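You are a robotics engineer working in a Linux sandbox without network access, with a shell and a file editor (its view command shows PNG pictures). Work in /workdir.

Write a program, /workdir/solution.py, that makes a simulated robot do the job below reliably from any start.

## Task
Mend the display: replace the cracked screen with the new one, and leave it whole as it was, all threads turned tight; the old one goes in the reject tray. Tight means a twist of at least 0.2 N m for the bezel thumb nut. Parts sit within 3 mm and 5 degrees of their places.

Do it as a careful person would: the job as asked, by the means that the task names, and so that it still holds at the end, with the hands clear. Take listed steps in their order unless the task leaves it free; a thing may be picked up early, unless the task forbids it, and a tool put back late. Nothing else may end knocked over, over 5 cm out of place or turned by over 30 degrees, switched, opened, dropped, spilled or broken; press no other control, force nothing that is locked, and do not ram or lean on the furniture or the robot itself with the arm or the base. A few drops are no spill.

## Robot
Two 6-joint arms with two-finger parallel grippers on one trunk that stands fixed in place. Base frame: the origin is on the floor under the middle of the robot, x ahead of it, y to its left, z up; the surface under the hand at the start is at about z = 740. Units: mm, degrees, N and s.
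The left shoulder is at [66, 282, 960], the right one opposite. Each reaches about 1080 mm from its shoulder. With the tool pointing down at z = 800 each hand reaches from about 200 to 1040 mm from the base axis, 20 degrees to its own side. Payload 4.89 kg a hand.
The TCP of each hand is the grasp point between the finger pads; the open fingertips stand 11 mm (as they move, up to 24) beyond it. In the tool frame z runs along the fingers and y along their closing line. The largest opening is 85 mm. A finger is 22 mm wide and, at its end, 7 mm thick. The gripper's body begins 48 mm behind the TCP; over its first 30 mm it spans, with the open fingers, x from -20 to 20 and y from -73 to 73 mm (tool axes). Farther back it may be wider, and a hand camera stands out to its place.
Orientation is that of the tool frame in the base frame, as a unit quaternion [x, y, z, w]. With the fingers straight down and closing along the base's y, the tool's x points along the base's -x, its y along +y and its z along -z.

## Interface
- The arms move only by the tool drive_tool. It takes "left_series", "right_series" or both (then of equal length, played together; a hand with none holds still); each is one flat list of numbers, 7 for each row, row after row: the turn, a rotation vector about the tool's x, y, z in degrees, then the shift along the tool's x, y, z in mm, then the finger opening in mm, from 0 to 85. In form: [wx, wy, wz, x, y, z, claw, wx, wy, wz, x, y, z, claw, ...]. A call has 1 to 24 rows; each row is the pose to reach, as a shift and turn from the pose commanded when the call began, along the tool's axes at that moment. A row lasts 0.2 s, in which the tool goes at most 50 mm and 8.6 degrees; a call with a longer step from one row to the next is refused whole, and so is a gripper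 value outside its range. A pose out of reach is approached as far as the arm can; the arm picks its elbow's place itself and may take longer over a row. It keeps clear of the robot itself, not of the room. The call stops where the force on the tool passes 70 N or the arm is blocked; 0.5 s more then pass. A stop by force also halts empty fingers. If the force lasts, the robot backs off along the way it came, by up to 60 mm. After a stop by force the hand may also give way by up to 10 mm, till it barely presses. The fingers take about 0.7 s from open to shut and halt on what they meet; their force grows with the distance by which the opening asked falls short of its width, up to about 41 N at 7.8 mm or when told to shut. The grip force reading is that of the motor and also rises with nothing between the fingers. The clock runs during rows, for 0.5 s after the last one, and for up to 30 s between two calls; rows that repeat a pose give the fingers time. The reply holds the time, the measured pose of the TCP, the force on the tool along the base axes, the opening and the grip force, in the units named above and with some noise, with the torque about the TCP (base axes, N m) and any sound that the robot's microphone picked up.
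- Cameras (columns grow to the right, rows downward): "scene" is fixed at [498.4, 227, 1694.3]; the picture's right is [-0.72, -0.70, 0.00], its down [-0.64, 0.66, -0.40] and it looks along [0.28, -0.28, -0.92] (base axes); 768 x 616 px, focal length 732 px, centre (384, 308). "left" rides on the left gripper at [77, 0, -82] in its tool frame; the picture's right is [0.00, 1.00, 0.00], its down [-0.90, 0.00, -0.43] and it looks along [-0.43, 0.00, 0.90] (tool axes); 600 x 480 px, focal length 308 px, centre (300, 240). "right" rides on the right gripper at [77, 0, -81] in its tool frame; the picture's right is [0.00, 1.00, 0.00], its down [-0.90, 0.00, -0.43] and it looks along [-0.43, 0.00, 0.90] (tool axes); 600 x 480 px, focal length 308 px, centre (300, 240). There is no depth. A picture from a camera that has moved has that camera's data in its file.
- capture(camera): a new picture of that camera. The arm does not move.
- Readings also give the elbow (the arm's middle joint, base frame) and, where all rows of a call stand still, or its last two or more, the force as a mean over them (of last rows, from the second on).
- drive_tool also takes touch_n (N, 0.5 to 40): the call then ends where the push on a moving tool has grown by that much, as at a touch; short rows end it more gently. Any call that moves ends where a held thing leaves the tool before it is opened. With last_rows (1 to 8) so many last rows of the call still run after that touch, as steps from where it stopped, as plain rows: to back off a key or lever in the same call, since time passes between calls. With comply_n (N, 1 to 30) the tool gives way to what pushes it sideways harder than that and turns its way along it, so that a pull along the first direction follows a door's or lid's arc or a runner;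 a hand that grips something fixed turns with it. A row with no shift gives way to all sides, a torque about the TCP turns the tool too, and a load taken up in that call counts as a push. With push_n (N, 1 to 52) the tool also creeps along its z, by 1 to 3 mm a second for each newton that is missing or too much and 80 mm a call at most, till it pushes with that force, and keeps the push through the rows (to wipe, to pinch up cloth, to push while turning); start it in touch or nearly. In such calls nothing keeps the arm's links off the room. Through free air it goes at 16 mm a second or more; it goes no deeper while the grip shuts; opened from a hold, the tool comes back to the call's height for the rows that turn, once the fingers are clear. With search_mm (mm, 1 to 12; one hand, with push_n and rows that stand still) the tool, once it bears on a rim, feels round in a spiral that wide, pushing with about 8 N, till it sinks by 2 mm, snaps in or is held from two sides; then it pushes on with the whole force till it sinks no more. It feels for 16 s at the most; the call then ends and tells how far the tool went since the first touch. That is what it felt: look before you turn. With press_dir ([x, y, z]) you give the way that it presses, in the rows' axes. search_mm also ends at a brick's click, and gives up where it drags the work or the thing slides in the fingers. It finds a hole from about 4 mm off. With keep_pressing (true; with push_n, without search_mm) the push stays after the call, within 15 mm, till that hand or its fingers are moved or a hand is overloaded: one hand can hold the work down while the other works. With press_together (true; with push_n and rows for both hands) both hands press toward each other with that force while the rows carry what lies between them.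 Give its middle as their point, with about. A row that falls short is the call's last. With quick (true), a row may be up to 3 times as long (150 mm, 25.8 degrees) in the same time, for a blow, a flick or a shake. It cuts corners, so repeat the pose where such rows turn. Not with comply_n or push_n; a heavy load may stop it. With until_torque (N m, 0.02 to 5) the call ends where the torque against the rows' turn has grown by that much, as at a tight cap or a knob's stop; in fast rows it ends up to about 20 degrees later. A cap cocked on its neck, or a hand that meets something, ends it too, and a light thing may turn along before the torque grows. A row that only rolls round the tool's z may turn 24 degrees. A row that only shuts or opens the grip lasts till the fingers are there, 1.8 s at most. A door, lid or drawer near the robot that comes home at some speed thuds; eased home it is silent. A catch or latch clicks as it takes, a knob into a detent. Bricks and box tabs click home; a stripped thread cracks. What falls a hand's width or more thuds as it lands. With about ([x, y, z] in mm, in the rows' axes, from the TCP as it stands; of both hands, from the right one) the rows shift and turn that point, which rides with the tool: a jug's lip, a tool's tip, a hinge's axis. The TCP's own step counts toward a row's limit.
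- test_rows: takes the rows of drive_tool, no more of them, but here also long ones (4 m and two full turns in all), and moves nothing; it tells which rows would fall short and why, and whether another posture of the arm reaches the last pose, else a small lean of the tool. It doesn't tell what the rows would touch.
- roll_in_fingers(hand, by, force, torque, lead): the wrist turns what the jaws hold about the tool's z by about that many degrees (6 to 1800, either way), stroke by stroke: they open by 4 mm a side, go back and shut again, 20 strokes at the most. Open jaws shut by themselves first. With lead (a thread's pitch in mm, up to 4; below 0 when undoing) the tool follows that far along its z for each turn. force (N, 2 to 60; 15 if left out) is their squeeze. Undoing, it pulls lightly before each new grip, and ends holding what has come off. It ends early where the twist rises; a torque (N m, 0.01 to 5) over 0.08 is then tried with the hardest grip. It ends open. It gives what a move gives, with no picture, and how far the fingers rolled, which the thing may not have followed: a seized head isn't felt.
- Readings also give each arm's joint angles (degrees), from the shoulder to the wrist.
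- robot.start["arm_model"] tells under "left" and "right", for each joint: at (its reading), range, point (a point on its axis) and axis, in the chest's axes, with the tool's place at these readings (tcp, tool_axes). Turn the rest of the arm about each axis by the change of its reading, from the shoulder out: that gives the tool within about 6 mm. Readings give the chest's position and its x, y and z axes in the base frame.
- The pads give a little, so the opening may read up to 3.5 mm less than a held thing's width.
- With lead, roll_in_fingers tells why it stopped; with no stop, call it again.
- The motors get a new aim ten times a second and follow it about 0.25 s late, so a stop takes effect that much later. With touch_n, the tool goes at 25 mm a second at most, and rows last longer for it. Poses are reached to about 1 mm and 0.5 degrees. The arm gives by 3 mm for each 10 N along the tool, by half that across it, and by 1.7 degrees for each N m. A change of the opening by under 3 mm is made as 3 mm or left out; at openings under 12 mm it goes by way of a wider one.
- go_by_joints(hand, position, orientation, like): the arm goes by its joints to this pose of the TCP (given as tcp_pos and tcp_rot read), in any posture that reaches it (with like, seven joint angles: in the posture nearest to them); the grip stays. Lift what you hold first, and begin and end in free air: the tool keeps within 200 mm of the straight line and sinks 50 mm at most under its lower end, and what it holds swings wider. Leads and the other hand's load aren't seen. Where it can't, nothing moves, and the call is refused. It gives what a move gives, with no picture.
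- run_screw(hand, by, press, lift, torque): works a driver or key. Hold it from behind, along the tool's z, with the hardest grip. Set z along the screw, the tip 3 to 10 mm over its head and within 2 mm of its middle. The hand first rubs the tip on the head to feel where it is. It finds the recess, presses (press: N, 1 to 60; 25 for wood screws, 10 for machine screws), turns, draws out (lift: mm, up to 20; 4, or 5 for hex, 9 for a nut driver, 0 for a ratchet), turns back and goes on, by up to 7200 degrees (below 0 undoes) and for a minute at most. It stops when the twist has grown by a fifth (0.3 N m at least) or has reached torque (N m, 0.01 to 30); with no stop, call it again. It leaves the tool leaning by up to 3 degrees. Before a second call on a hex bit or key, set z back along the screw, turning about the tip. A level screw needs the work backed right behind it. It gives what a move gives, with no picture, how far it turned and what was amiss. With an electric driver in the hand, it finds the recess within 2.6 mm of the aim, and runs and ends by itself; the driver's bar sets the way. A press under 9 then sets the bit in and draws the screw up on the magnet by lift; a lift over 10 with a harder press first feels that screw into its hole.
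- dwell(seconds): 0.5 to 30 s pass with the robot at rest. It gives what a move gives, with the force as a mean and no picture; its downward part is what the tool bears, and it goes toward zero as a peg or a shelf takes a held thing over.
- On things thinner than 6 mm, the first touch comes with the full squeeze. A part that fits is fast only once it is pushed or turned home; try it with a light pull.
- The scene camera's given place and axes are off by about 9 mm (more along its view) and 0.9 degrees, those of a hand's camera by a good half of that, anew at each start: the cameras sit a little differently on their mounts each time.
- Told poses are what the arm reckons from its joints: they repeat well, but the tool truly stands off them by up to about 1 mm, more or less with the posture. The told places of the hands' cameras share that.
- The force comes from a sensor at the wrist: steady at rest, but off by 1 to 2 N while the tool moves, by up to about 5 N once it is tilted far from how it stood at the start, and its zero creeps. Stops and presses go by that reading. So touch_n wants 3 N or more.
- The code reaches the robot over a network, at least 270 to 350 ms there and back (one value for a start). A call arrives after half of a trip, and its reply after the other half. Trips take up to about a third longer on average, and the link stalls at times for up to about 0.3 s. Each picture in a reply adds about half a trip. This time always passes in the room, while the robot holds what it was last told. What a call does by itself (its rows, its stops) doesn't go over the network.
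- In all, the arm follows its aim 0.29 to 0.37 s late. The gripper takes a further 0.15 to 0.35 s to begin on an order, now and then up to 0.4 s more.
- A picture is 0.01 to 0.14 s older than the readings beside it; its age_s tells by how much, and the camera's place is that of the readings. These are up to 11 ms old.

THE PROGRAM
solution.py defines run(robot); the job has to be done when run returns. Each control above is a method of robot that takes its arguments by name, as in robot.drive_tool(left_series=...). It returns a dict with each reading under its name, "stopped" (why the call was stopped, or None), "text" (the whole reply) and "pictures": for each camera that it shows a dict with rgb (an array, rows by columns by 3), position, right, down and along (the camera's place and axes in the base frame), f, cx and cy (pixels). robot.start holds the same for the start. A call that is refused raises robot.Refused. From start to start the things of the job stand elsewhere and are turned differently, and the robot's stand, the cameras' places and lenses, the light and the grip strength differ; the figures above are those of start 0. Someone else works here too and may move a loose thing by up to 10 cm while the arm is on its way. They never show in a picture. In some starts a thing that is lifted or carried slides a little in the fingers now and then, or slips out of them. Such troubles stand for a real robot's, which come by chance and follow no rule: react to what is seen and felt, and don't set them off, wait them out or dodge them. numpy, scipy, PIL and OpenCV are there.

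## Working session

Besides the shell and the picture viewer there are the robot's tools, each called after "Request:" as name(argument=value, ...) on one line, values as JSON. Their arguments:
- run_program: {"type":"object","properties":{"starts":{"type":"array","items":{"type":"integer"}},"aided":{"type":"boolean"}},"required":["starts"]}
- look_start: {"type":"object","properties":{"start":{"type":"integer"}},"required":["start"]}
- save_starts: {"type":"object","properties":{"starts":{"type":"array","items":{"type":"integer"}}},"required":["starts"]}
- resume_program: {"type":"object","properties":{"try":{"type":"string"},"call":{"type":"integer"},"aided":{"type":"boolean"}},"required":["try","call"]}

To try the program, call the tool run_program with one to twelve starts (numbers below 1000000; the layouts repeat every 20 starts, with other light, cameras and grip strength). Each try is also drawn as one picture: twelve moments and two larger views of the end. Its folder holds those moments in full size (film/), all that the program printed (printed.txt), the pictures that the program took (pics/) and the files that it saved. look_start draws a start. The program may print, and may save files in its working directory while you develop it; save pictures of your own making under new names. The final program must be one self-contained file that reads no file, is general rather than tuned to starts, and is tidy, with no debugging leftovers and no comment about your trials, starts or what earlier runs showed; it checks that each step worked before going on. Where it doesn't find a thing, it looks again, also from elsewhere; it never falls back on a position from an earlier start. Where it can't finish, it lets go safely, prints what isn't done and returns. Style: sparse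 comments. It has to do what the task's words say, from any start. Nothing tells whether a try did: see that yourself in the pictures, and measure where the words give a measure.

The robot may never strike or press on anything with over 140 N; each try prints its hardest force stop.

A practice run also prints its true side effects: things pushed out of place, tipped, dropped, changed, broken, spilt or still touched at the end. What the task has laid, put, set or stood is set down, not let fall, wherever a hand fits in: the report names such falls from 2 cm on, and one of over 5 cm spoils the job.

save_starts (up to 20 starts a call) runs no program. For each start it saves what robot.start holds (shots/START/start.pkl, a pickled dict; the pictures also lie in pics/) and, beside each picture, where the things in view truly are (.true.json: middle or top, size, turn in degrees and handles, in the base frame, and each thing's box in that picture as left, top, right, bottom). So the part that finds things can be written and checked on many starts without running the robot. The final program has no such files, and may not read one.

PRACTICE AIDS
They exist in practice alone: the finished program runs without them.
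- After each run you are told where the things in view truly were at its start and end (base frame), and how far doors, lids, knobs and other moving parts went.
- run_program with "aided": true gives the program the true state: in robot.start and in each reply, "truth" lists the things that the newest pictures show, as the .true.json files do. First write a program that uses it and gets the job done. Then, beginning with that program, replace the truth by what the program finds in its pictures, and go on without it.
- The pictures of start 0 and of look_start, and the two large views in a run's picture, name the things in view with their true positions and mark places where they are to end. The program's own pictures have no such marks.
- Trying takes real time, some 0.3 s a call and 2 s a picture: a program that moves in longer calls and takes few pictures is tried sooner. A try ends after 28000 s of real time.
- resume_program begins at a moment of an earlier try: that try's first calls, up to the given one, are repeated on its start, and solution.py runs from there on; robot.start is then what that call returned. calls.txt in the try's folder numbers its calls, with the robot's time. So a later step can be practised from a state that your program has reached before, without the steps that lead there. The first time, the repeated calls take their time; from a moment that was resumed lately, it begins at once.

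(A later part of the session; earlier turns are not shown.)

```bash
cd /workdir; ls; ls dev; wc -l dev/vision.py dev/arm.py dev/job.py; cat dev/vision.py
```

```text
dev
pics
runs
shots
solution.py
start0
tbl.py
arm.py
arm_v2.py
arm_v3.py
arm_v4.py
brief.sh
build.py
calls.sh
cases.py
crop.py
debug.py
dims.py
drops.py
job.py
job_v2.py
job_v3.py
job_v4.py
lib0.py
m0.npy
meas.py
mont.py
nutcases.py
off.py
sum.sh
t1.py
t10.py
t11.py
t12.py
t13.py
t14.py
t15.py
t16.py
t17.py
t18.py
t19.py
t2.py
t20.py
t21.py
t22.py
t23.py
t24.py
t25.py
t26.py
t27.py
t28.py
t29.py
t3.py
t30.py
t31.py
t32.py
t33.py
t34.py
t35.py
t36.py
t37.py
t38.py
t39.py
t4.py
t5.py
t6.py
t7.py
t8.py
t9.py
util.py
vision.py
vision_old.py
vision_v2.py
vision_v3.py
vision_v4.py
x_drop.py
x_tight.py
  485 dev/vision.py
  168 dev/arm.py
  507 dev/job.py
 1160 total
"""Replace the cracked screen of the shelf display. Units: mm, degrees, N."""
from contextlib import suppress

import cv2
import numpy as np
from scipy.optimize import least_squares
from scipy.spatial.transform import Rotation as Rot

# Heights above the work board.
PCB_TOP, SCREEN_TOP, WINDOW_TOP, BEZEL_TOP, STUD_TOP, NUT_TOP = 18, 27, 32, 36, 48, 56
CRADLE_TOP, RAIL_TOP, TRAY_FLOOR, TRAY_RIM = 32, 9, 4, 26
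TABLE, CLEAR = -10, NUT_TOP + 30
BOARD_Z = 750.0
STUD, HEAD, BOSS = 84.0, 12.0, 7.0
PITCH, THREAD, PILOT = 1.0, 6.4, 5.7
SNUG, ENOUGH, TIGHT = 0.11, 0.26, 0.33
STROKE, NUT_GAP = 330.0, 38.0
TRIES = 10

UP = np.array([0.0, 0.0, 1.0])
FREE = (6, 6, 6, 3, 3, 4)
LEVEL = (6, 6, 0.001, 0.001, 0.001, 4)
HELD = (6, 6, 6, 0.001, 4, 4)
SLID = (0.001, 0.5, 4, 0.001, 0.001, 0.001)
UPRIGHT = (6, 6, 6, 0.001, 0.001, 0.001)
FLIP = Rot.from_euler("x", 180, degrees=True)


class Failed(Exception):
    """The job cannot go on."""


class Retry(Exception):
    """The step has to begin again by looking for its part."""


# ---------------------------------------------------------------- geometry

class Pose:
    def __init__(self, p, R):
        self.p, self.R = np.array(p, float), R

    def __mul__(self, other):
        return Pose(self.at(other.p), self.R * other.R)

    def inv(self):
        return Pose(-self.R.inv().apply(self.p), self.R.inv())

    def at(self, points):
        return np.asarray(points, float) @ self.R.as_matrix().T + self.p

    def nudged(self, step):
        return self * Pose(step[:3], Rot.from_rotvec(step[3:], degrees=True))

    def shifted(self, x=0.0, y=0.0, z=0.0):
        return Pose(self.at([x, y, z]), self.R)

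    def raised(self, height):
        return Pose(self.p + UP * height, self.R)

    def at_height(self, z):
        return self.raised(z - self.p[2])

    def facing(self, heading):
        """The same pose of a symmetric part, its x axis nearest to the heading."""
        return self if abs(wrap(self.yaw - heading)) <= 90 else self.nudged([0, 0, 0, 0, 0, 180])

    @property
    def yaw(self):
        x = self.R.apply([1, 0, 0])
        return np.degrees(np.arctan2(x[1], x[0])) % 360

    @property
    def slopes(self):
        """How steeply the x and the y axis rise."""
        return np.degrees(np.arcsin(self.R.as_matrix()[2, :2]))

    @property
    def tilt(self):
        return np.degrees(np.arccos(np.clip(self.R.apply(UP)[2], -1, 1)))


def wrap(angle):
    return (angle + 180) % 360 - 180


def unit(v):
    return v / (np.linalg.norm(v, axis=-1, keepdims=True) + 1e-9)


def flat(p, yaw):
    return Pose(p, Rot.from_euler("z", yaw, degrees=True))


def hanging(p, heading):
    """A tool pose with the fingers down and the camera toward the heading."""
    return Pose(p, flat(p, heading).R * FLIP)


def apart(a, b):
    return np.linalg.norm((a.p - b.p)[:2])


def box(xs, ys, zs):
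    return np.array([(x, y, z) for x in xs for y in ys for z in zs], float)


def spiral(span, step):
    """The points of a square grid, from its middle outward."""
    steps = np.arange(-span, span + step / 2, step)
    return sorted(((x, y) for x in steps for y in steps), key=np.linalg.norm)


def tip(opening):
    """How far the fingertips stand beyond the TCP."""
    return np.sqrt(57.15 ** 2 - (opening / 2 - 5.7) ** 2) - 33.15


# ---------------------------------------------------------------- part models

BOARD_RGB = np.array([62.0, 95.0, 72.0])
LIGHT = np.array([1.0, 1.0, 1.0]) / 3
GREEN = np.array([-0.5, 1.0, -0.5])
BLUE = np.array([-0.5, -0.5, 1.0])
RED = np.array([1.0, 0.0, 0.0])
BLACK = -GREEN - [0.0, 0.5, 0.0]
ANY = np.zeros(3)


def line(a, b, out, tint, drop=0.0, step=2.5):
    """Edge points: place, outward normal, the colour that falls off outward, depth of the side face, direction."""
    way = np.subtract(b, a)
    n = max(2, int(np.linalg.norm(way) / step) + 1)
    return np.column_stack([np.linspace(a, b, n), np.tile([*out, *tint, drop, *unit(way)], (n, 1))])


def frame(length, width, z, tint, drop=0.0, hole=False, corner=2.5, at=(0, 0)):
    l, w, s = length / 2, width / 2, -1 if hole else 1
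    sides = [line((corner - l, k * w, z), (l - corner, k * w, z), (0, k * s, 0), tint, drop) for k in (-1, 1)]
    ends = [line((k * l, corner - w, z), (k * l, w - corner, z), (k * s, 0, 0), tint, drop, 1.2) for k in (-1, 1)]
    return np.vstack(sides + ends) + np.r_[at, np.zeros(11)]


def circle(x, z, radius, tint, n=40):
    a = np.arange(n) * 2 * np.pi / n
    out = np.column_stack([np.cos(a), np.sin(a), np.zeros(n)])
    return np.column_stack([out * radius + [x, 0, z], out, np.tile([*tint, 0.0], (n, 1)), np.cross(UP, out)])


class Kind:
    """A part, with its origin in the middle of its top face and x along its length.

    zones are bands (from, to, feature, weight) round its outline, for the coarse search at the given levels;
    rests are the heights of what it may lie flat on; bias makes up for the camera's slanted view of it in the hand.
    """

    def __init__(self, name, size, edges, zones=(), bite=0.0, least=0.6, slack=FREE, round_=False, pair=0.0,
                 levels=(0,), rests=(0,), bias=0.0):
        self.name, self.edges, self.zones, self.round, self.pair = name, np.vstack(edges), zones, round_, pair
        self.length, self.width, self.height, self.bias = *size, bias
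        self.bite, self.least, self.slack, self.levels, self.rests = bite, least, slack, levels, rests

    def outline(self, eye):
        return self.edges

    def distance(self, u, v):
        if self.round:
            return np.hypot(u, v) - self.width / 2
        return np.maximum(np.abs(u) - self.length / 2, np.abs(np.abs(v) - self.pair) - self.width / 2)

    def corners(self, margin=0.0):
        l, w = self.length / 2 + margin, self.width / 2 + margin
        return box((-l, l), (-w, w), (0, -self.height))


class Tumbled(Kind):
    """A nut that may lie any way up: the rims and flanks of its head and boss, as far as the eye sees them."""

    def outline(self, eye):
        side = np.cross(UP, unit(eye * [1, 1, 0]))
        flanks = [line(k * r * side - top * UP, k * r * side - foot * UP, k * side, ANY, step=1.2)
                  for r, top, foot in ((12.5, 1, HEAD - 1), (BOSS, HEAD + 1, 19)) for k in (-1, 1)]
        edges = np.vstack([self.edges, *flanks]) if abs(unit(eye)[2]) < 0.95 else self.edges
        points = edges[:, None, :3]
        rays = points + unit(eye - points) * np.arange(2, 28, 1.5)[:, None]
        radius, depth = np.hypot(rays[..., 0], rays[..., 1]), -rays[..., 2]
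        return edges[~((depth > 0.3) & (depth < 19.7) & (radius < np.where(depth < HEAD - 0.3, 12, BOSS - 0.4))).any(1)]


def nut_edges(x, z):
    return [circle(x, z + 0.6, 12.1, ANY), circle(x, z + 0.6, 3.85, -LIGHT, 20)]


BEZEL_EDGES = [frame(204.3, 55.3, 0, ANY, 15.3), frame(117, 34, 0, ANY, hole=True),
               circle(STUD, 0, 4.0, ANY, 32), circle(-STUD, 0, 4.0, ANY, 32)]
DISPLAY_EDGES = [frame(204.6, 55.6, 0, BLACK, 15.3), frame(117, 34, 0, -LIGHT, 3, hole=True),
                 *nut_edges(STUD, 20), *nut_edges(-STUD, 20)]
BEZEL_ZONES = [(-9, -1, "green", -0.4), (-9, -1, "light", -0.2), (4, 14, "green", 0.4)]
SCREEN_EDGES = [frame(119.7, 36.2, 0.3, LIGHT, hole=True)] + [
    line((-60, k * 21, 0), (60, k * 21, 0), (0, k, 0), ANY) for k in (-1, 1)]
RIM_EDGES = [frame(197.9, 49, 1.5, -RED, corner=4)] + [
    line((k * 66, -20, 14.3), (k * 66, 20, 14.3), (k, 0, 0), BLACK, 12.8, 1.2) for k in (-1, 1)]
PAD_EDGES = [frame(18.2, 2.2, 1.5, RED, corner=0.8, at=(x, y)) for x in (-21, 21) for y in (-8, -2, 2, 8)]
WALL_EDGES = [line((k * 63.15, -18, 14.3), (k * 63.15, 18, 14.3), (-k, 0, 0), BLACK, 12.8, 1.2) for k in (-1, 1)]

LYING = {"levels": (0, 12, 25, 38), "rests": (0, TABLE, TRAY_FLOOR, RAIL_TOP)}

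DISPLAY = Kind("display", (204, 55, 17), DISPLAY_EDGES, BEZEL_ZONES, least=0.45)
BEZEL = Kind("bezel", (204, 55, 17), BEZEL_EDGES, BEZEL_ZONES, bite=12.5, least=0.68, bias=-0.2, **LYING)
HOUSING = Kind("housing", (204, 55, 18), RIM_EDGES, slack=LEVEL)
EMPTY_HOUSING = Kind("empty housing", (204, 55, 18), RIM_EDGES + PAD_EDGES + WALL_EDGES, slack=LEVEL)
WINDOW = Kind("window", (125, 42, 5),
              [frame(125, 42.2, 1.3, BLUE, 3.3), frame(119, 35.9, 1.3, BLUE, 0.6, hole=True)],
              [(-4, 1, "blue", 0.6), (-16, -7, "blue", -0.2), (5, 12, "blue", -0.2)], bite=3.7,
              least=0.75, bias=-0.2, **LYING)
SCREEN = Kind("screen", (125, 42, 9), SCREEN_EDGES,
              [(-3, 0, "dark", -0.4), (-7, -3.5, "dark", 0.4), (-21, -3, "green", -0.3)], bite=6.0,
              least=0.75, bias=-0.6, **LYING)
NUT = Kind("nut", (26, 26, 20), nut_edges(0, 0),
           [(-8, -1, "green", -0.4), (3, 9, "green", 0.4), (-8, -2, "light", 0.2), (-13, -10, "light", -0.2)],
           bite=14.0, least=0.55, slack=UPRIGHT, round_=True,
           levels=(0, TABLE, BEZEL_TOP), rests=(0, TABLE, WINDOW_TOP, BEZEL_TOP))
NUT_RIMS = [circle(0, z, r, ANY, int(r * 4)) for z, r in ((0, 12.3), (-HEAD, 12.2), (-20, BOSS), (0, 3.8), (-20, 2.7))]
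TUMBLED_NUT = Tumbled("tumbled nut", (26, 26, 20), NUT_RIMS, NUT.zones, slack=(6, 6, 6, 10, 10, 0.001), round_=True)
STUD_END = Kind("stud", (6, 6, 30), [circle(0, 0, 2.1, LIGHT, 24)], least=0.7, slack=LEVEL, round_=True)
TRAY = Kind("tray", (180, 95, 26), [frame(180, 95, 0, -BLUE, corner=12)],
            [(-14, -2, "yellow", 0.5), (-48, -14, "yellow", 0.2), (5, 16, "yellow", -0.3)], least=0.4, slack=LEVEL)
RAILS = Kind("rails", (200, 8, 9), [frame(200, 8, 0, BLACK, 9, corner=1, at=(0, y)) for y in (-38.5, 38.5)],
             [(-4, 0, "green", -0.5), (7, 16, "green", 0.5)], least=0.3, slack=LEVEL, pair=38.5)


# ---------------------------------------------------------------- vision

def camera_pose(picture):
    axes = np.column_stack([picture[k] for k in ("right", "down", "along")])
    return Pose(picture["position"], Rot.from_matrix(axes))


class View:
    """A picture, white-balanced on the green board, with its camera's corrected pose."""

    def __init__(self, picture, told=None, fix=np.zeros(6)):
        self.told = told or camera_pose(picture)
        self.camera = self.told.nudged(fix)
        self.f = picture["f"]
        self.centre = np.array([picture["cx"], picture["cy"]]) - 0.5
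        rgb = np.asarray(picture["rgb"], np.float32)
        r, g, b = cv2.blur(rgb, (5, 5)).transpose(2, 0, 1)
        board = (g > 1.18 * r) & (g > 1.06 * b) & (g > 35)
        if board.mean() > 0.01:
            rgb = rgb * (BOARD_RGB / np.median(rgb[board], axis=0)).astype(np.float32)
        self.rgb = rgb
        self.clear = np.ones(rgb.shape[:2], np.float32)

    def project(self, points, camera=None):
        camera = camera or self.camera
        q = (points - camera.p) @ camera.R.as_matrix()
        return q[..., :2] / np.maximum(q[..., 2:], 1.0) * self.f + self.centre

    def hide(self, corners):
        hull = cv2.convexHull(self.project(corners).clip(-3000, 3000).round().astype(np.int32))
        cv2.fillConvexPoly(self.clear, hull, 0.0)

    def hide_gripper(self, tool, opening):
        w, t = opening / 2, tip(opening)
        for k in (-1, 1):
            finger = np.vstack([box((-12, 12), (k * w, k * (w + 9)), (t + 1, t - 40)),
                                box((-14, 14), (k * w, k * (w + 22)), (t - 30, t - 60))])
            links = np.vstack([box((-20, 20), (k * (w + 2), k * (w + 30)), (t - 42, t - 60)),
                               box((-20, 20), (k * 20, k * 76), (-55,))])
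            self.hide(tool.at(finger))
            self.hide(tool.at(links))
        self.hide(tool.at(box((-20, 20), (-45, 45), (-55, -62))))

    def sees(self, pixels):
        return sample(self.clear, pixels[None])[0] > 0.99

    def from_above(self, pose, half, step):
        """Colour features on a grid in the pose's plane, zero where it is not seen."""
        u, v = (np.arange(-(h // step), h // step + 1) * step for h in half)
        pixels = self.project(pose.at(np.stack(np.meshgrid(u, v, [0.0], indexing="ij"), -1)[:, :, 0]))
        rgb = sample(cv2.GaussianBlur(self.rgb, (0, 0), 0.7), pixels)
        seen = sample(self.clear, pixels) > 0.99
        light = rgb.mean(2) + 10
        green, blue = rgb @ GREEN / light, rgb @ BLUE / light
        features = {"light": np.clip(np.log(light / 86) / 0.5, -1, 1),
                    "dark": np.tanh((64 - light) / 14),
                    "green": np.tanh((green - 0.18) / 0.06) * (blue > -0.5) - (blue <= -0.5),
                    "blue": np.tanh((blue - 0.3) / 0.12),
                    "yellow": np.tanh((-blue - 0.5) / 0.15),
                    "grey": light, "seen": 1.0}
        return {name: (image * seen).astype(np.float32) for name, image in features.items()}


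def sample(image, pixels):
    return cv2.remap(image, pixels.astype(np.float32), None, cv2.INTER_LINEAR)


def candidates(view, kind, near, radius, turn, count=3):
    """The best coarse matches (score, pose) in the plane of a pose, within a radius and a turn of it."""
    step = 2.0
    size = int((np.hypot(kind.length, kind.width + 2 * kind.pair) / 2 + 16) / step)
    span = int(radius / step)
    half = (span + size + 0.5) * step
    features = view.from_above(near, (half, half), step)
    x, y = np.mgrid[-size:size + 1, -size:size + 1] * step
    yaws = np.zeros(1) if kind.round else np.arange(-(turn // 3), turn // 3 + 1) * 3
    scores = []
    for yaw in np.radians(yaws):
        d = kind.distance(x * np.cos(yaw) + y * np.sin(yaw), y * np.cos(yaw) - x * np.sin(yaw))
        kernels = {}
        for low, high, feature, weight in kind.zones:
            zone = (d >= low) & (d <= high)
            kernels[feature] = kernels.get(feature, 0) + zone * weight / zone.sum()
        scores.append(sum(cv2.matchTemplate(features[f], k.astype(np.float32), cv2.TM_CCORR)
                          for f, k in kernels.items()))
    best, which = np.max(scores, 0), np.argmax(scores, 0)
    found = []
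    for _ in range(count):
        i, j = np.unravel_index(best.argmax(), best.shape)
        found.append((best[i, j], near.nudged([(i - span) * step, (j - span) * step, 0, 0, 0, yaws[which[i, j]]])))
        cv2.circle(best, (int(j), int(i)), int(12 / step), -9.0, -1)
    return found


def find_edges(view, pose, edges, reach):
    """For each model point, the best matching edge within reach pixels across it."""
    points, out, tint = edges[:, :3].copy(), edges[:, 3:6], edges[:, 6:9]
    points[:, 2] -= edges[:, 9] * (((pose.inv().at(view.camera.p) - points) * out).sum(1) > 0)
    pixels = view.project(pose.at(points))
    along = unit(view.project(pose.at(points + edges[:, 10:])) - pixels)
    normal = along[:, ::-1] * [1, -1]
    normal *= np.sign(((view.project(pose.at(points + out)) - pixels) * normal).sum(1))[:, None]
    s = np.arange(-reach - 1, reach + 1.01, 0.5)
    track = pixels[:, None] + s[:, None] * normal[:, None]
    colours = sum(sample(view.rgb, track + k * along[:, None]) for k in (-1.2, 0, 1.2)) / 3
    fall = colours[:, :-2] - colours[:, 2:]
    slope = np.where(tint.any(1)[:, None], (fall * tint[:, None]).sum(2), np.linalg.norm(fall, axis=2) * 0.6)
    s, inner = s[2:-2], slope[:, 1:-1]
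    is_peak = (inner >= slope[:, :-2]) & (inner >= slope[:, 2:]) & (inner > 3)
    peaks = inner * is_peak * (sample(view.clear, track[:, 2:-2]) > 0.99)
    best = (np.sqrt(peaks) * (1 - 0.5 * (s / reach) ** 2)).argmax(1)
    rows = np.arange(len(points))
    a, b, c = (slope[rows, best + k] for k in range(3))
    offset = s[best] + 0.25 * (a - c) / np.minimum(a - 2 * b + c, -1e-6)
    seen = view.sees(pixels - 2 * normal) & view.sees(pixels + 2 * normal)
    return (points, normal, pixels + offset[:, None] * normal), seen, seen & (peaks[rows, best] > 0)


class Fit(Pose):
    """A fitted pose, with the edges that it rests on and their share of those in sight."""

    def __init__(self, pose, view, edges, support):
        super().__init__(pose.p, pose.R)
        self.view, self.edges, self.support = view, edges, support


def misses(view, pose, edges, camera=None):
    points, normal, pixels = edges
    return ((view.project(pose.at(points), camera) - pixels) * normal).sum(1)


def softened(r, scale):
    return np.sign(r) * np.sqrt(np.log1p((r / scale) ** 2)) * scale


def fit(view, kind, guess, slack=None, reaches=(8, 5, 3, 2), others=()):
    """Pull the part's edges onto one picture or more; slack says how far each of its six freedoms may go."""
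    views, slack, step = (view, *others), np.array(slack or kind.slack, float), np.zeros(6)

    def all_misses(pose):
        return np.concatenate([misses(v, pose, e) for v, e in zip(views, edges)])

    for reach in reaches:
        pose = guess.nudged(step)
        outlines = [kind.outline(pose.inv().at(v.camera.p)) for v in views]
        edges, seen, hit = zip(*(find_edges(v, pose, outline, reach) for v, outline in zip(views, outlines)))
        seen, hit = np.concatenate(seen), np.concatenate(hit)
        r, *moved = (all_misses(guess.nudged(step + d))[hit] for d in np.eye(7, 6, -1) * 0.01)
        slopes = (np.array(moved) - r) / 0.01
        change = np.zeros(6)
        for _ in range(25):
            weighted = slopes / (1 + ((r + change @ slopes) * 4 / reach) ** 2)
            change = -np.linalg.solve(weighted @ slopes.T + np.diag(slack ** -2), weighted @ r + step / slack ** 2)
        step = step + change
    pose = guess.nudged(step)
    good = hit & (np.abs(all_misses(pose)) < 1.2)
    ends = np.abs(np.vstack(outlines)[:, 3]) > 0.7
    support = min(good[k].sum() / max(seen[k].sum(), 0.3 * k.sum(), 1) for k in (ends, ~ends))
    result = Fit(pose, view, [e[good[:len(e)]] for e in edges[0]], support)
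    result.dbg, result.all = (edges[0][0], seen, good, kind), (good.sum(), seen.sum())  # DEBUG
    return result


def best_fit(view, kind, guesses, plausible=lambda pose: True, slack=None):
    """The first sure fit from these guesses, else the best fair one, else None."""
    best = None
    for guess in guesses:
        found = fit(view, kind, guess, slack)
        for _ in range(3):
            if found.support > 0.35 and (found.R.inv() * guess.R).magnitude() > 0.02:
                guess, found = found, fit(view, kind, found, slack)
        if found.support > (best.support if best else kind.least) and plausible(found):
            best = found
        if best and best.support > kind.least + 0.15:
            break
    return best


def guesses_round(view, kind, near, radius, turn, heights):
    """Poses to start a fit from: where the part is expected, then coarse matches, level and tipped."""

    def matches(planes, radius, turn):
        found = [match for plane in planes for match in candidates(view, kind, plane, radius, turn)]
        return [pose for score, pose in sorted(found, key=lambda m: apart(m[1], near) / 1000 - m[0]) if score > 0.15]

    yield near
    level = matches([flat(near.p, near.yaw).at_height(z) for z in heights], radius, turn)
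    yield from level[:8]
    if kind.slack is FREE:
        places = [pose for i, pose in enumerate(level) if all(apart(pose, other) > 30 for other in level[:i])]
        for place in places[:3]:
            yield from matches([place.at_height(z).nudged([0, 0, 0, roll, pitch, 0]) for z in heights
                                for roll in (0, 22, -22) for pitch in (0, 12, -12, 24, -24)], 24, 9)[:20]


def spot(view, kind, near, radius, turn, heights=None, plausible=lambda pose: True):
    return best_fit(view, kind, guesses_round(view, kind, near, radius, turn, heights or [near.p[2]]), plausible)


def levelled(found, kind, heights, rise=2.2, tilt=1.8):
    """The fit again with the part level, if it lies at one of these heights."""
    z = min(heights, key=lambda z: abs(z - found.p[2]))
    doubt = max(found.tilt / tilt, abs(z - found.p[2]) / rise / (1 + kind.round))
    if kind.slack is LEVEL or doubt > 3.5:
        return found
    camera = found.view.camera.p
    p = camera + (found.p - camera) * (z - camera[2]) / (found.p[2] - camera[2])
    level = fit(found.view, kind, flat(p, found.yaw), LEVEL, (5, 3, 2))
    return level if level.support > found.support - (0.2 if doubt < 1 else 0.02) else found


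def held_pose(view, kind, expected):
    """Where a part lies in the fingers. It is taken to have turned only if no slide along them explains the picture."""
    slid = [fit(view, kind, expected.shifted(z=z), SLID if kind.round else HELD, (3, 2, 2)) for z in range(-6, 7, 2)]
    found = max(slid, key=lambda pose: pose.support - 0.03 * np.linalg.norm(pose.p - expected.p))
    if kind.round:
        return found if found.support > 0.55 and np.linalg.norm(found.p - expected.p) > 2 else expected
    if found.support < 0.45:
        found = best_fit(view, kind, (expected.nudged([x, 0, 0, 0, turn, 0]) for x, turn in spiral(16, 4)), slack=HELD)
    if found and expected.tilt < 1:
        return levelled(found, kind, [expected.p[2]], 1.5, 0.8)
    return found or expected


def lies_at(view, kind, target):
    """Whether the part shows level at the target, or no pose near it explains the picture much better."""
    level = fit(view, kind, target, LEVEL, (5, 3, 2))
    free = max((fit(view, kind, target.nudged([0, 0, abs(turn), 0, turn, 0])) for turn in (0, 3, -3)),
               key=lambda pose: pose.support)
    if free.support > kind.least and free.tilt < 1 and abs(free.p[2] - target.p[2]) < 1.4:
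        level = free
    return apart(level, target) < 2.5 and level.support > max(0.5, free.support - 0.12)


def calibrate(fits, guess):
    """The camera correction with which all fits of one part agree, and the part's pose."""
    slack = np.array([20, 20, 0.01, 0.1, 0.1, 5, 8, 8, 8, 1.5, 1.5, 1.5])

    def cost(x):
        r = [misses(f.view, guess.nudged(x[:6]), f.edges, f.view.told.nudged(x[6:])) for f in fits]
        return np.r_[softened(np.concatenate(r), scale), x / slack]

    x = np.zeros(12)
    for scale in (20, 0.6):
        x = least_squares(cost, x, x_scale=np.minimum(slack, 1)).x
    return x[6:], guess.nudged(x[:6]), np.median(np.abs(cost(x)))


def crack_share(view, screen):
    """The share of a screen's face that thin bright lines cover."""
    face = view.from_above(screen, (52, 14), 0.5)
    seen = cv2.erode(face["seen"], np.ones((9, 9))) > 0
    ridges = cv2.morphologyEx(face["grey"], cv2.MORPH_TOPHAT, np.ones((7, 7)))
    return ((ridges > 25) & seen).sum() / max(seen.sum(), 1)
```

```bash
cd /workdir; cat dev/arm.py; cat dev/build.py; cat dev/debug.py; cat dev/x_drop.py
```

```text
# ---------------------------------------------------------------- arms

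SHORT = "it fell short"


class Arm:
    """One arm: the pose it was last told (aim), its readings, its camera and what it holds."""

    def __init__(self, robot, name):
        self.robot, self.name, self.side = robot, name, 1 if name == "left" else -1
        self.outward = 180 - 90 * self.side
        self.root = np.add(robot.start["chest position"], robot.start["arm_model"][name]["point"][0])
        self.read(robot.start)
        self.aim, self.claw = self.pose, min(self.opening, 85.0)
        self.mount = self.pose.inv() * camera_pose(robot.start["pictures"][name])
        self.fix = np.zeros(6)
        self.site = self.load = self.grip = None

    def read(self, reply):
        position, rotation, force, moment, self.opening, joints = (
            reply[f"{self.name}_{key}"]
            for key in ("tcp_pos", "tcp_rot", "wrist_force", "moment", "opening", "joint angles"))
        self.pose = Pose(position, Rot.from_quat(rotation))
        self.force, self.moment = np.array(reply.get(f"{self.name}_mean force", force)), np.array(moment)
        self.mid_heading = 180 - self.side * joints[0]
        self.heading = self.mid_heading + self.side * joints[6]
        self.stopped = reply["stopped"]

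    def spare_reach(self, tool):
        """How much farther out the hand could go from this pose."""
        wrist = tool.shifted(z=-242).p - self.root
        return np.hypot(np.sqrt(817 ** 2 - wrist[2] ** 2) + 100, 133) - np.linalg.norm(wrist[:2])

    def within_reach(self, p):
        inward = (self.root - p) * [1, 1, 0]
        return p + inward / np.linalg.norm(inward) * max(0.0, 12 - self.spare_reach(hanging(p, 0)))

    def play(self, poses, turns=None, **options):
        """Run poses as rows, and keep track of the aim where the call stops early."""
        steps = [self.aim.inv() * pose for pose in poses]
        turns = turns or [step.R.as_rotvec(degrees=True) for step in steps]
        series = [float(v) for step, turn in zip(steps, turns) for v in (*turn, *step.p, self.claw)]
        self.read(self.robot.drive_tool(**{f"{self.name}_series": series}, **options))
        start, self.aim = self.aim, poses[-1]
        if self.stopped:
            way = self.aim.p - start.p
            share = np.clip((self.pose.p - start.p) @ way / max(way @ way, 1e-6), 0, 1)
            turn = Rot.from_euler("z", wrap(self.pose.yaw - self.aim.yaw) * (abs(turns[-1][2]) > 5), degrees=True)
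            self.aim = Pose(start.p + share * way, turn * self.aim.R)
        if np.linalg.norm(self.aim.p - self.pose.p) > 5 or abs(wrap(self.aim.yaw - self.pose.yaw)) > 3:
            self.aim, self.stopped = self.pose, self.stopped or SHORT
        if self.load and self.opening < self.load.kind.width - 6:
            self.lose()

    def lose(self):
        part, self.load = self.load, None
        part.pose = flat(self.aim.at(self.grip.p), (self.aim * self.grip).yaw)
        raise Retry(f"the {part.name} slipped out of the fingers")

    def move(self, goal, claw=None, step=35.0, touch=None):
        """Go straight to a pose, the wrist turning within its range. Returns whether it touched."""
        self.claw = self.claw if claw is None else claw
        start = self.aim
        heading = self.heading + wrap(start.yaw - self.heading)
        turn = wrap(goal.yaw - heading)
        if abs(heading + turn - self.mid_heading) > 172 and abs(turn) > 10:
            turn -= 360 * np.sign(turn)
        leans = [(hanging(p.p, p.yaw).inv() * p).R.as_rotvec(degrees=True) for p in (start, goal)]
        way = goal.p - start.p
        rows = int(max(np.linalg.norm(way) / step, (abs(turn) + np.linalg.norm(leans[1] - leans[0])) / 8)) + 1
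        path = [hanging(start.p + way * t, heading + turn * t).nudged([0, 0, 0, *(leans[0] * (1 - t) + leans[1] * t)])
                for t in np.arange(1, rows + 1) / rows]
        path += [] if touch else path[-1:] * 2
        for first in range(0, len(path), 20):
            self.play(path[first:first + 20], **({"touch_n": touch} if touch else {}))
            if self.stopped and touch and self.stopped != SHORT:
                return True
            if self.stopped:
                raise Retry(f"the {self.name} arm was stopped: {self.stopped}")
        if not touch and np.linalg.norm(way) > 10:
            drift = self.aim.inv() * self.pose
            self.aim = self.aim.nudged(0.2 * np.r_[drift.p, drift.R.as_rotvec(degrees=True)])
        return False

    def lift(self, height, step=35.0):
        self.move(self.aim.raised(height), step=step)

    def feel(self):
        """The force on the hand at rest."""
        self.play([self.aim] * 3)
        return self.force

    def set_claw(self, opening):
        self.claw = opening
        self.play([self.aim])

    def roll(self, angle, step, climb, **options):
        """Turn the hand about its own axis, counter-clockwise from above, while it climbs."""
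        rows = int(np.ceil(abs(angle) / step))
        turns = [np.array([0.0, 0.0, -angle * i / rows]) for i in range(1, rows + 1)]
        self.play([self.aim.nudged([0, 0, climb * t[2] / angle, *t]) for t in turns], turns, **options)

    def wind_to(self, heading, climb=0.0):
        angle = heading - self.heading - wrap(self.aim.yaw - self.heading)
        if abs(angle) > 0.5:
            self.roll(angle, 23.5, climb)

    def look(self):
        """A new picture. The camera's place is counted from the TCP's reading, so that both share their errors."""
        picture = self.robot.capture(camera=self.name)["pictures"][self.name]
        self.pose = Pose(self.pose.p, camera_pose(picture).R * self.mount.R.inv())
        view = View(picture, self.pose * self.mount, self.fix)
        view.hide_gripper(self.pose, self.opening)
        return view

    def travel(self, p, heading, claw=None):
        """Go to a point, or above it, with the fingertips clear of all work."""
        z = self.site.p[2] + CLEAR
        if self.aim.p[2] < z - 2:
            self.move(self.aim.at_height(z))
        self.move(hanging(self.within_reach(np.array([p[0], p[1], max(p[2], z)])), heading), claw)

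    def straddle(self, goal, width, depth):
        """Bring the open fingers down beside a part and near to it. Returns whether they stand free."""
        above = goal.shifted(z=-depth - 8)
        self.travel(above.p, goal.yaw, width + 14)
        free = self.force
        if self.move(above, step=5, touch=5) or self.move(goal, step=3, touch=5):
            return False
        self.claw = width + 6
        for _ in range(4):
            if np.linalg.norm(self.feel() - free) > 3.5:
                return False
            if abs(goal.p[2] - self.pose.p[2]) < 0.5:
                break
            self.lift(0.7 * (goal.p[2] - self.pose.p[2]))
        return True

    def drag(self, way, push=4.0):
        """Go sideways while the fingertips press down."""
        path = [Pose(self.aim.p + way * t, self.aim.R) for t in np.linspace(0, 1, 12)]
        self.play(path, push_n=push)
        self.aim = path[-1].at_height(self.pose.p[2] - 0.3 * push)

    def probe(self, p, span):
        """The height of the top near a point, felt with shut fingers."""
        touching = hanging(p + UP * tip(0), self.outward)
        self.move(touching.at_height(self.aim.p[2]), 0)
        if not self.move(touching.raised(-span), step=2, touch=4):
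            raise Retry("the fingers did not feel the nut")
        self.lift(-1)
        top = self.pose.p[2] - tip(0)
        self.lift(12)
        return top

    def loosen(self):
        """Open fingers that are shut on anything but the load, and draw them back."""
        if not self.load and self.claw == 0:
            self.set_claw(min(85.0, self.opening + 12))
            self.move(self.aim.shifted(z=-25), step=10)

    def release(self):
        part, self.load = self.load, None
        part.pose = self.pose * self.grip
        self.set_claw(part.kind.width + 12)
        self.lift(part.kind.bite + 8, step=8)
"""build.py final | debug [state.pkl [stop_step]] [extra=file]"""
import sys,pickle,numpy as np,re
src=''.join(open(f'/workdir/dev/{n}.py').read() for n in ('vision','arm','job'))
args=[a for a in sys.argv[1:] if '=' not in a]; opts=dict(a.split('=') for a in sys.argv[1:] if '=' in a)
if args[0]=='final':
    src=''.join(l for l in src.splitlines(True) if '# DEBUG' not in l)
else:
    res=None; stop=None
    if len(args)>1:
        d=pickle.load(open(args[1],'rb')); n=int(re.search(r'start(\d+)',args[1]).group(1))%20
        st=pickle.load(open(f'/workdir/shots/{n}/start.pkl','rb')); st.pop('truth',None)
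        for p in st['pictures'].values(): p['rgb']=np.zeros((8,8,3),'uint8')
        d['start']=st; res=pickle.dumps(d); print('resume after call',d['call'],'step',d['step'])
        stop=int(args[2]) if len(args)>2 else None
    src+=f'\n_RESUME={res!r}\n_STOP={stop!r}\n'+open('/workdir/dev/debug.py').read()
    if 'extra' in opts: src+=open(opts['extra']).read()
open('/workdir/solution.py','w').write(src)
compile(src,'s','exec')


# ================================================================ development add-on
import time as _time, traceback as _tb, pickle as _pk, os as _os
from PIL import Image as _Image
np.set_printoptions(suppress=True, precision=2, linewidth=200)
_S = dict(clock=0, call=0, truth=[], n=0, ims=[], t0=_time.time())
_LOG = open('log.txt', 'w')
def log(*a):
    print(f"[{_S['call']} {_S['clock']:.0f}s]", *a, file=_LOG, flush=True)
def sp(p):
    if p is None: return 'None'
    return f'[{p.p[0]:.1f} {p.p[1]:.1f} {p.p[2]:.1f}] yaw {p.yaw:.2f} tilt {p.tilt:.2f}' + (f' sup {p.support:.2f}' if hasattr(p, 'support') else '')
def _draw(pose, text):
    view = pose.view; pts, seen, good, kind = pose.dbg
    im = (255 * (np.clip(view.rgb, 0, 255) / 255) ** 0.7) + (1 - view.clear[..., None]) * [30, 0, 30]
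    im = im.clip(0, 255).astype('uint8')
    for u, s, g in zip(view.project(pose.at(pts)), seen, good):
        if s: cv2.circle(im, tuple(u.round().astype(int).tolist()), 0, (255, 255, 0) if g else (255, 0, 0), -1)
    cv2.putText(im, text, (2, 14), 0, 0.5, (255, 255, 255))
    _S['n'] += 1
    _Image.fromarray(im).save(f"fit_{_S['call']:04d}_{_S['n']:03d}.jpg", quality=90)
class _Robot:
    def __init__(s, r): s.r, s.start, s.Refused = r, r.start, r.Refused
    def __getattr__(s, name):
        def call(**k):
            rep = getattr(s.r, name)(**k)
            _S['call'] += 1; _S['clock'] = rep.get('clock', _S['clock'])
            if rep.get('truth'): _S['truth'] = rep['truth']
            extra = [l for l in rep['text'].split('\n') if not l.startswith(('left_', 'right_', 'chest', 'clock', 'stopped', 'left joints allow', 'right joints allow')) and 'joints allow' not in l and 'stops so far' not in l] if name != 'capture' else []
            if extra: log('   TEXT', ' | '.join(extra)[:300])
            return rep
        return call
_TN = {'bezel': 'display bezel', 'display': 'display bezel', 'window': 'display window', 'screen': 'screen', 'nut': 'bezel thumb nut', 'tray': 'reject tray', 'housing': 'display housing', 'empty housing': 'display housing'}
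def _truth(kind, pose):
    c = [t for t in _S['truth'] if _TN.get(kind.name, '?') in t['name'] and 'centre' in t]
    if not c: return ''
    t = min(c, key=lambda t: np.linalg.norm(np.array(t['centre']) - pose.p))
    return f" TRUE {t['centre']} yaw {t['yaw']} tilt {t.get('tilt')} z {t.get('foot_top_z')}"
def _wrap(owner, name, after=None, before=None):
    f = owner[name] if isinstance(owner, dict) else getattr(owner, name)
    def g(*a, **k):
        if before: before(*a, **k)
        r = f(*a, **k)
        if after: after(r, *a, **k)
        return r
    if isinstance(owner, dict): owner[name] = g
    else: setattr(owner, name, g)
_bf = best_fit
def best_fit(view, kind, guesses, *a, **k):
    used = []
    def gen():
        for g in guesses: used.append(g); yield g
    r = _bf(view, kind, gen(), *a, **k)
    log('  spot', kind.name, f'#{len(used)}', sp(r), _truth(kind, r or used[0]), '' if r else 'near ' + sp(used[0]))
    _draw(r or fit(view, kind, used[0]), f"{_S['call']} {kind.name} {sp(r)}")
    return r
_wrap(globals(), 'levelled', lambda r, f, kind, *a, **k: kind.slack is not LEVEL and log('  level', kind.name, sp(r) if r is not f else 'NOT LEVEL'))
def _held(r, view, kind, e):
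    log('  spot', kind.name, 'held', sp(r), _truth(kind, r))
    _draw(r if hasattr(r, 'dbg') else fit(view, kind, r), f"{_S['call']} held {sp(r)}")
_wrap(globals(), 'held_pose', _held)
_wrap(Job, 'make_room', None, lambda s, arm, part: log('DRAG', part.name, sp(part.pose)))
_wrap(globals(), 'calibrate', lambda r, *a: log('  calib', r[0], sp(r[1]), round(r[2], 2)))
def _played(r, a, poses, turns=None, **k):
    log('   ', a.name[0], len(poses), k or '', 'claw', a.claw, 'tcp', a.pose.p, 'err', a.pose.p - a.aim.p, f'h {a.heading:.1f} tilt {180 - a.pose.tilt:.1f}', 'F', a.force, 'M', a.moment, 'open', a.opening, (a.stopped or '')[:160])
_wrap(Arm, 'play', _played)
_wrap(Arm, 'lose', None, lambda a: log('  LOST', a.pose.p, a.opening, a.stopped))
def _swrap(name, after):
    _wrap(Job, name, after); setattr(Job, name, staticmethod(getattr(Job, name)))
_swrap('lower', lambda r, *a, **k: log('  lowered: above by', round(r, 2)))
_swrap('check_grip', lambda r, arm: log('  grip', arm.grip.p, (arm.grip.R * FLIP.inv()).as_rotvec(degrees=True)))
_wrap(Job, 'measure_gap', lambda r, s, arm: log('  gap', arm.name, round(r, 2)))
_wrap(globals(), 'lies_at', lambda r, view, kind, t: (log('  lies_at', kind.name, r, _truth(kind, t)), _draw(fit(view, kind, t), f'lies {r}')))
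def _step(s, step, arm, *a):
    log('STEP', arm.name, step.__name__, *[getattr(x, 'name', x) for x in a])
    _save(s)
_wrap(Job, 'attempt', None, _step)
def _plain(o):
    if isinstance(o, Pose): return ('pose', o.p, o.R.as_quat())
    if isinstance(o, Part): return ('part', o.name)
    return o
def _parts(s): return [*s.nuts.values(), s.bezel, s.window, s.old, s.new, s.tray, s.rails]
def _save(s):
    _S['step'] = _S.get('step', -1) + 1
    d = dict(call=_S['call'], step=_S['step'], busy=s.busy and s.busy.name,
             parts={p.name: {k: _plain(getattr(p, k)) for k in ('pose', 'home', 'target', 'gap')} for p in _parts(s)},
             arms={a.name: {k: _plain(getattr(a, k)) for k in ('aim', 'claw', 'mount', 'fix', 'site', 'load', 'grip')} for a in (s.left, s.right)})
    _pk.dump(d, open(f"state_{_S['step']:02d}.pkl", 'wb')); log('STATE', _S['step'])
def _restore(s, d):
    un = lambda o: o if not isinstance(o, tuple) else Pose(o[1], Rot.from_quat(o[2])) if o[0] == 'pose' else [p for p in _parts(s) if p.name == o[1]][0]
    for p in _parts(s):
        for k, v in d['parts'][p.name].items(): setattr(p, k, un(v))
    for a in (s.left, s.right):
        for k, v in d['arms'][a.name].items(): setattr(a, k, un(v))
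    s.busy = d['busy'] and getattr(s, d['busy'])
    _S['step'] = d['step'] - 1; _S['call'] = d['call']
    all_steps = s.steps()
    s.steps = lambda: all_steps[d['step']:_STOP]
_oldinit = Retry.__init__
def _retry(self, *a): _oldinit(self, *a); log('RETRY', *a)
Retry.__init__ = _retry
_run = run
def run(robot):
    r = _Robot(robot)
    if _RESUME:
        d = _pk.loads(_RESUME)
        pics = dict(robot.start.get('pictures', {}))
        r.start = dict(d['start'], **{k: v for k, v in robot.start.items() if k.startswith(('left_', 'right_', 'stopped'))})
        _wrap(Job, '__init__', lambda _, s, rob: _restore(s, d))
    try:
        _run(r)
    except Exception:
        _tb.print_exc(); log(_tb.format_exc())
    print('sim', _S['clock'], 'real', round(_time.time() - _S['t0']), 'calls', _S['call'])

import random as _rnd
_D = dict(left=None, count={}, rng=None)
_DROPS = dict(max=2, p=0.8, nut=False, flat=True, mix=0.55)
def _arm_drop(s, arm, target):
    if _D['rng'] is None:
        _D['rng'] = _rnd.Random(int(abs(arm.fix.sum()) * 1e6))
        if _DROPS.get('mix') and arm.site.p[0] < 800 and _D['rng'].random() < _DROPS['mix']: _DROPS.update(nut=True, flat=False, p=1, max=2)
        log('MODE', _DROPS)
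    part = arm.load; key = (_S.get('step'), part.name); n = _D['count'].get(key, 0); _D['left'] = None
    if n < _DROPS['max'] and _DROPS['nut' if part.kind.round else 'flat'] and _D['rng'].random() < _DROPS['p']:
        held = arm.aim * arm.grip; total = apart(held, target)
        if total > 20:
            near = min(total, 55 if part.kind.round else 130 + part.kind.length / 2); d = _D['rng'].uniform(2, near)
            _D['left'] = total - d if apart(target, arm.site) < apart(held, arm.site) and not part.kind.round or part.kind.round and s.on_stud(arm, target) else d
            _D['key'] = key
_wrap(Job, 'carry', None, _arm_drop)
_play = Arm.play
def _dropping(a, poses, turns=None, **k):
    if _D['left'] is not None and a.load and k.get('touch_n') == 6:
        last = a.aim
        for i, p in enumerate(poses):
            step = apart(p, last)
            if step >= _D['left']:
                p = Pose(last.p + (p.p - last.p) * _D['left'] / step, p.R)
                _play(a, poses[:i] + [p], **k); _D['left'] = None
                _D['count'][_D['key']] = _D['count'].get(_D['key'], 0) + 1
                log('DROP', a.load.name, a.site.inv().at((a.pose * a.grip).p).round())
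                a.claw = a.load.kind.width + 4; _play(a, [a.aim]); a.claw = 0; a.lose()
            _D['left'] -= step; last = p
    return _play(a, poses, turns, **k)
Arm.play = _dropping
```

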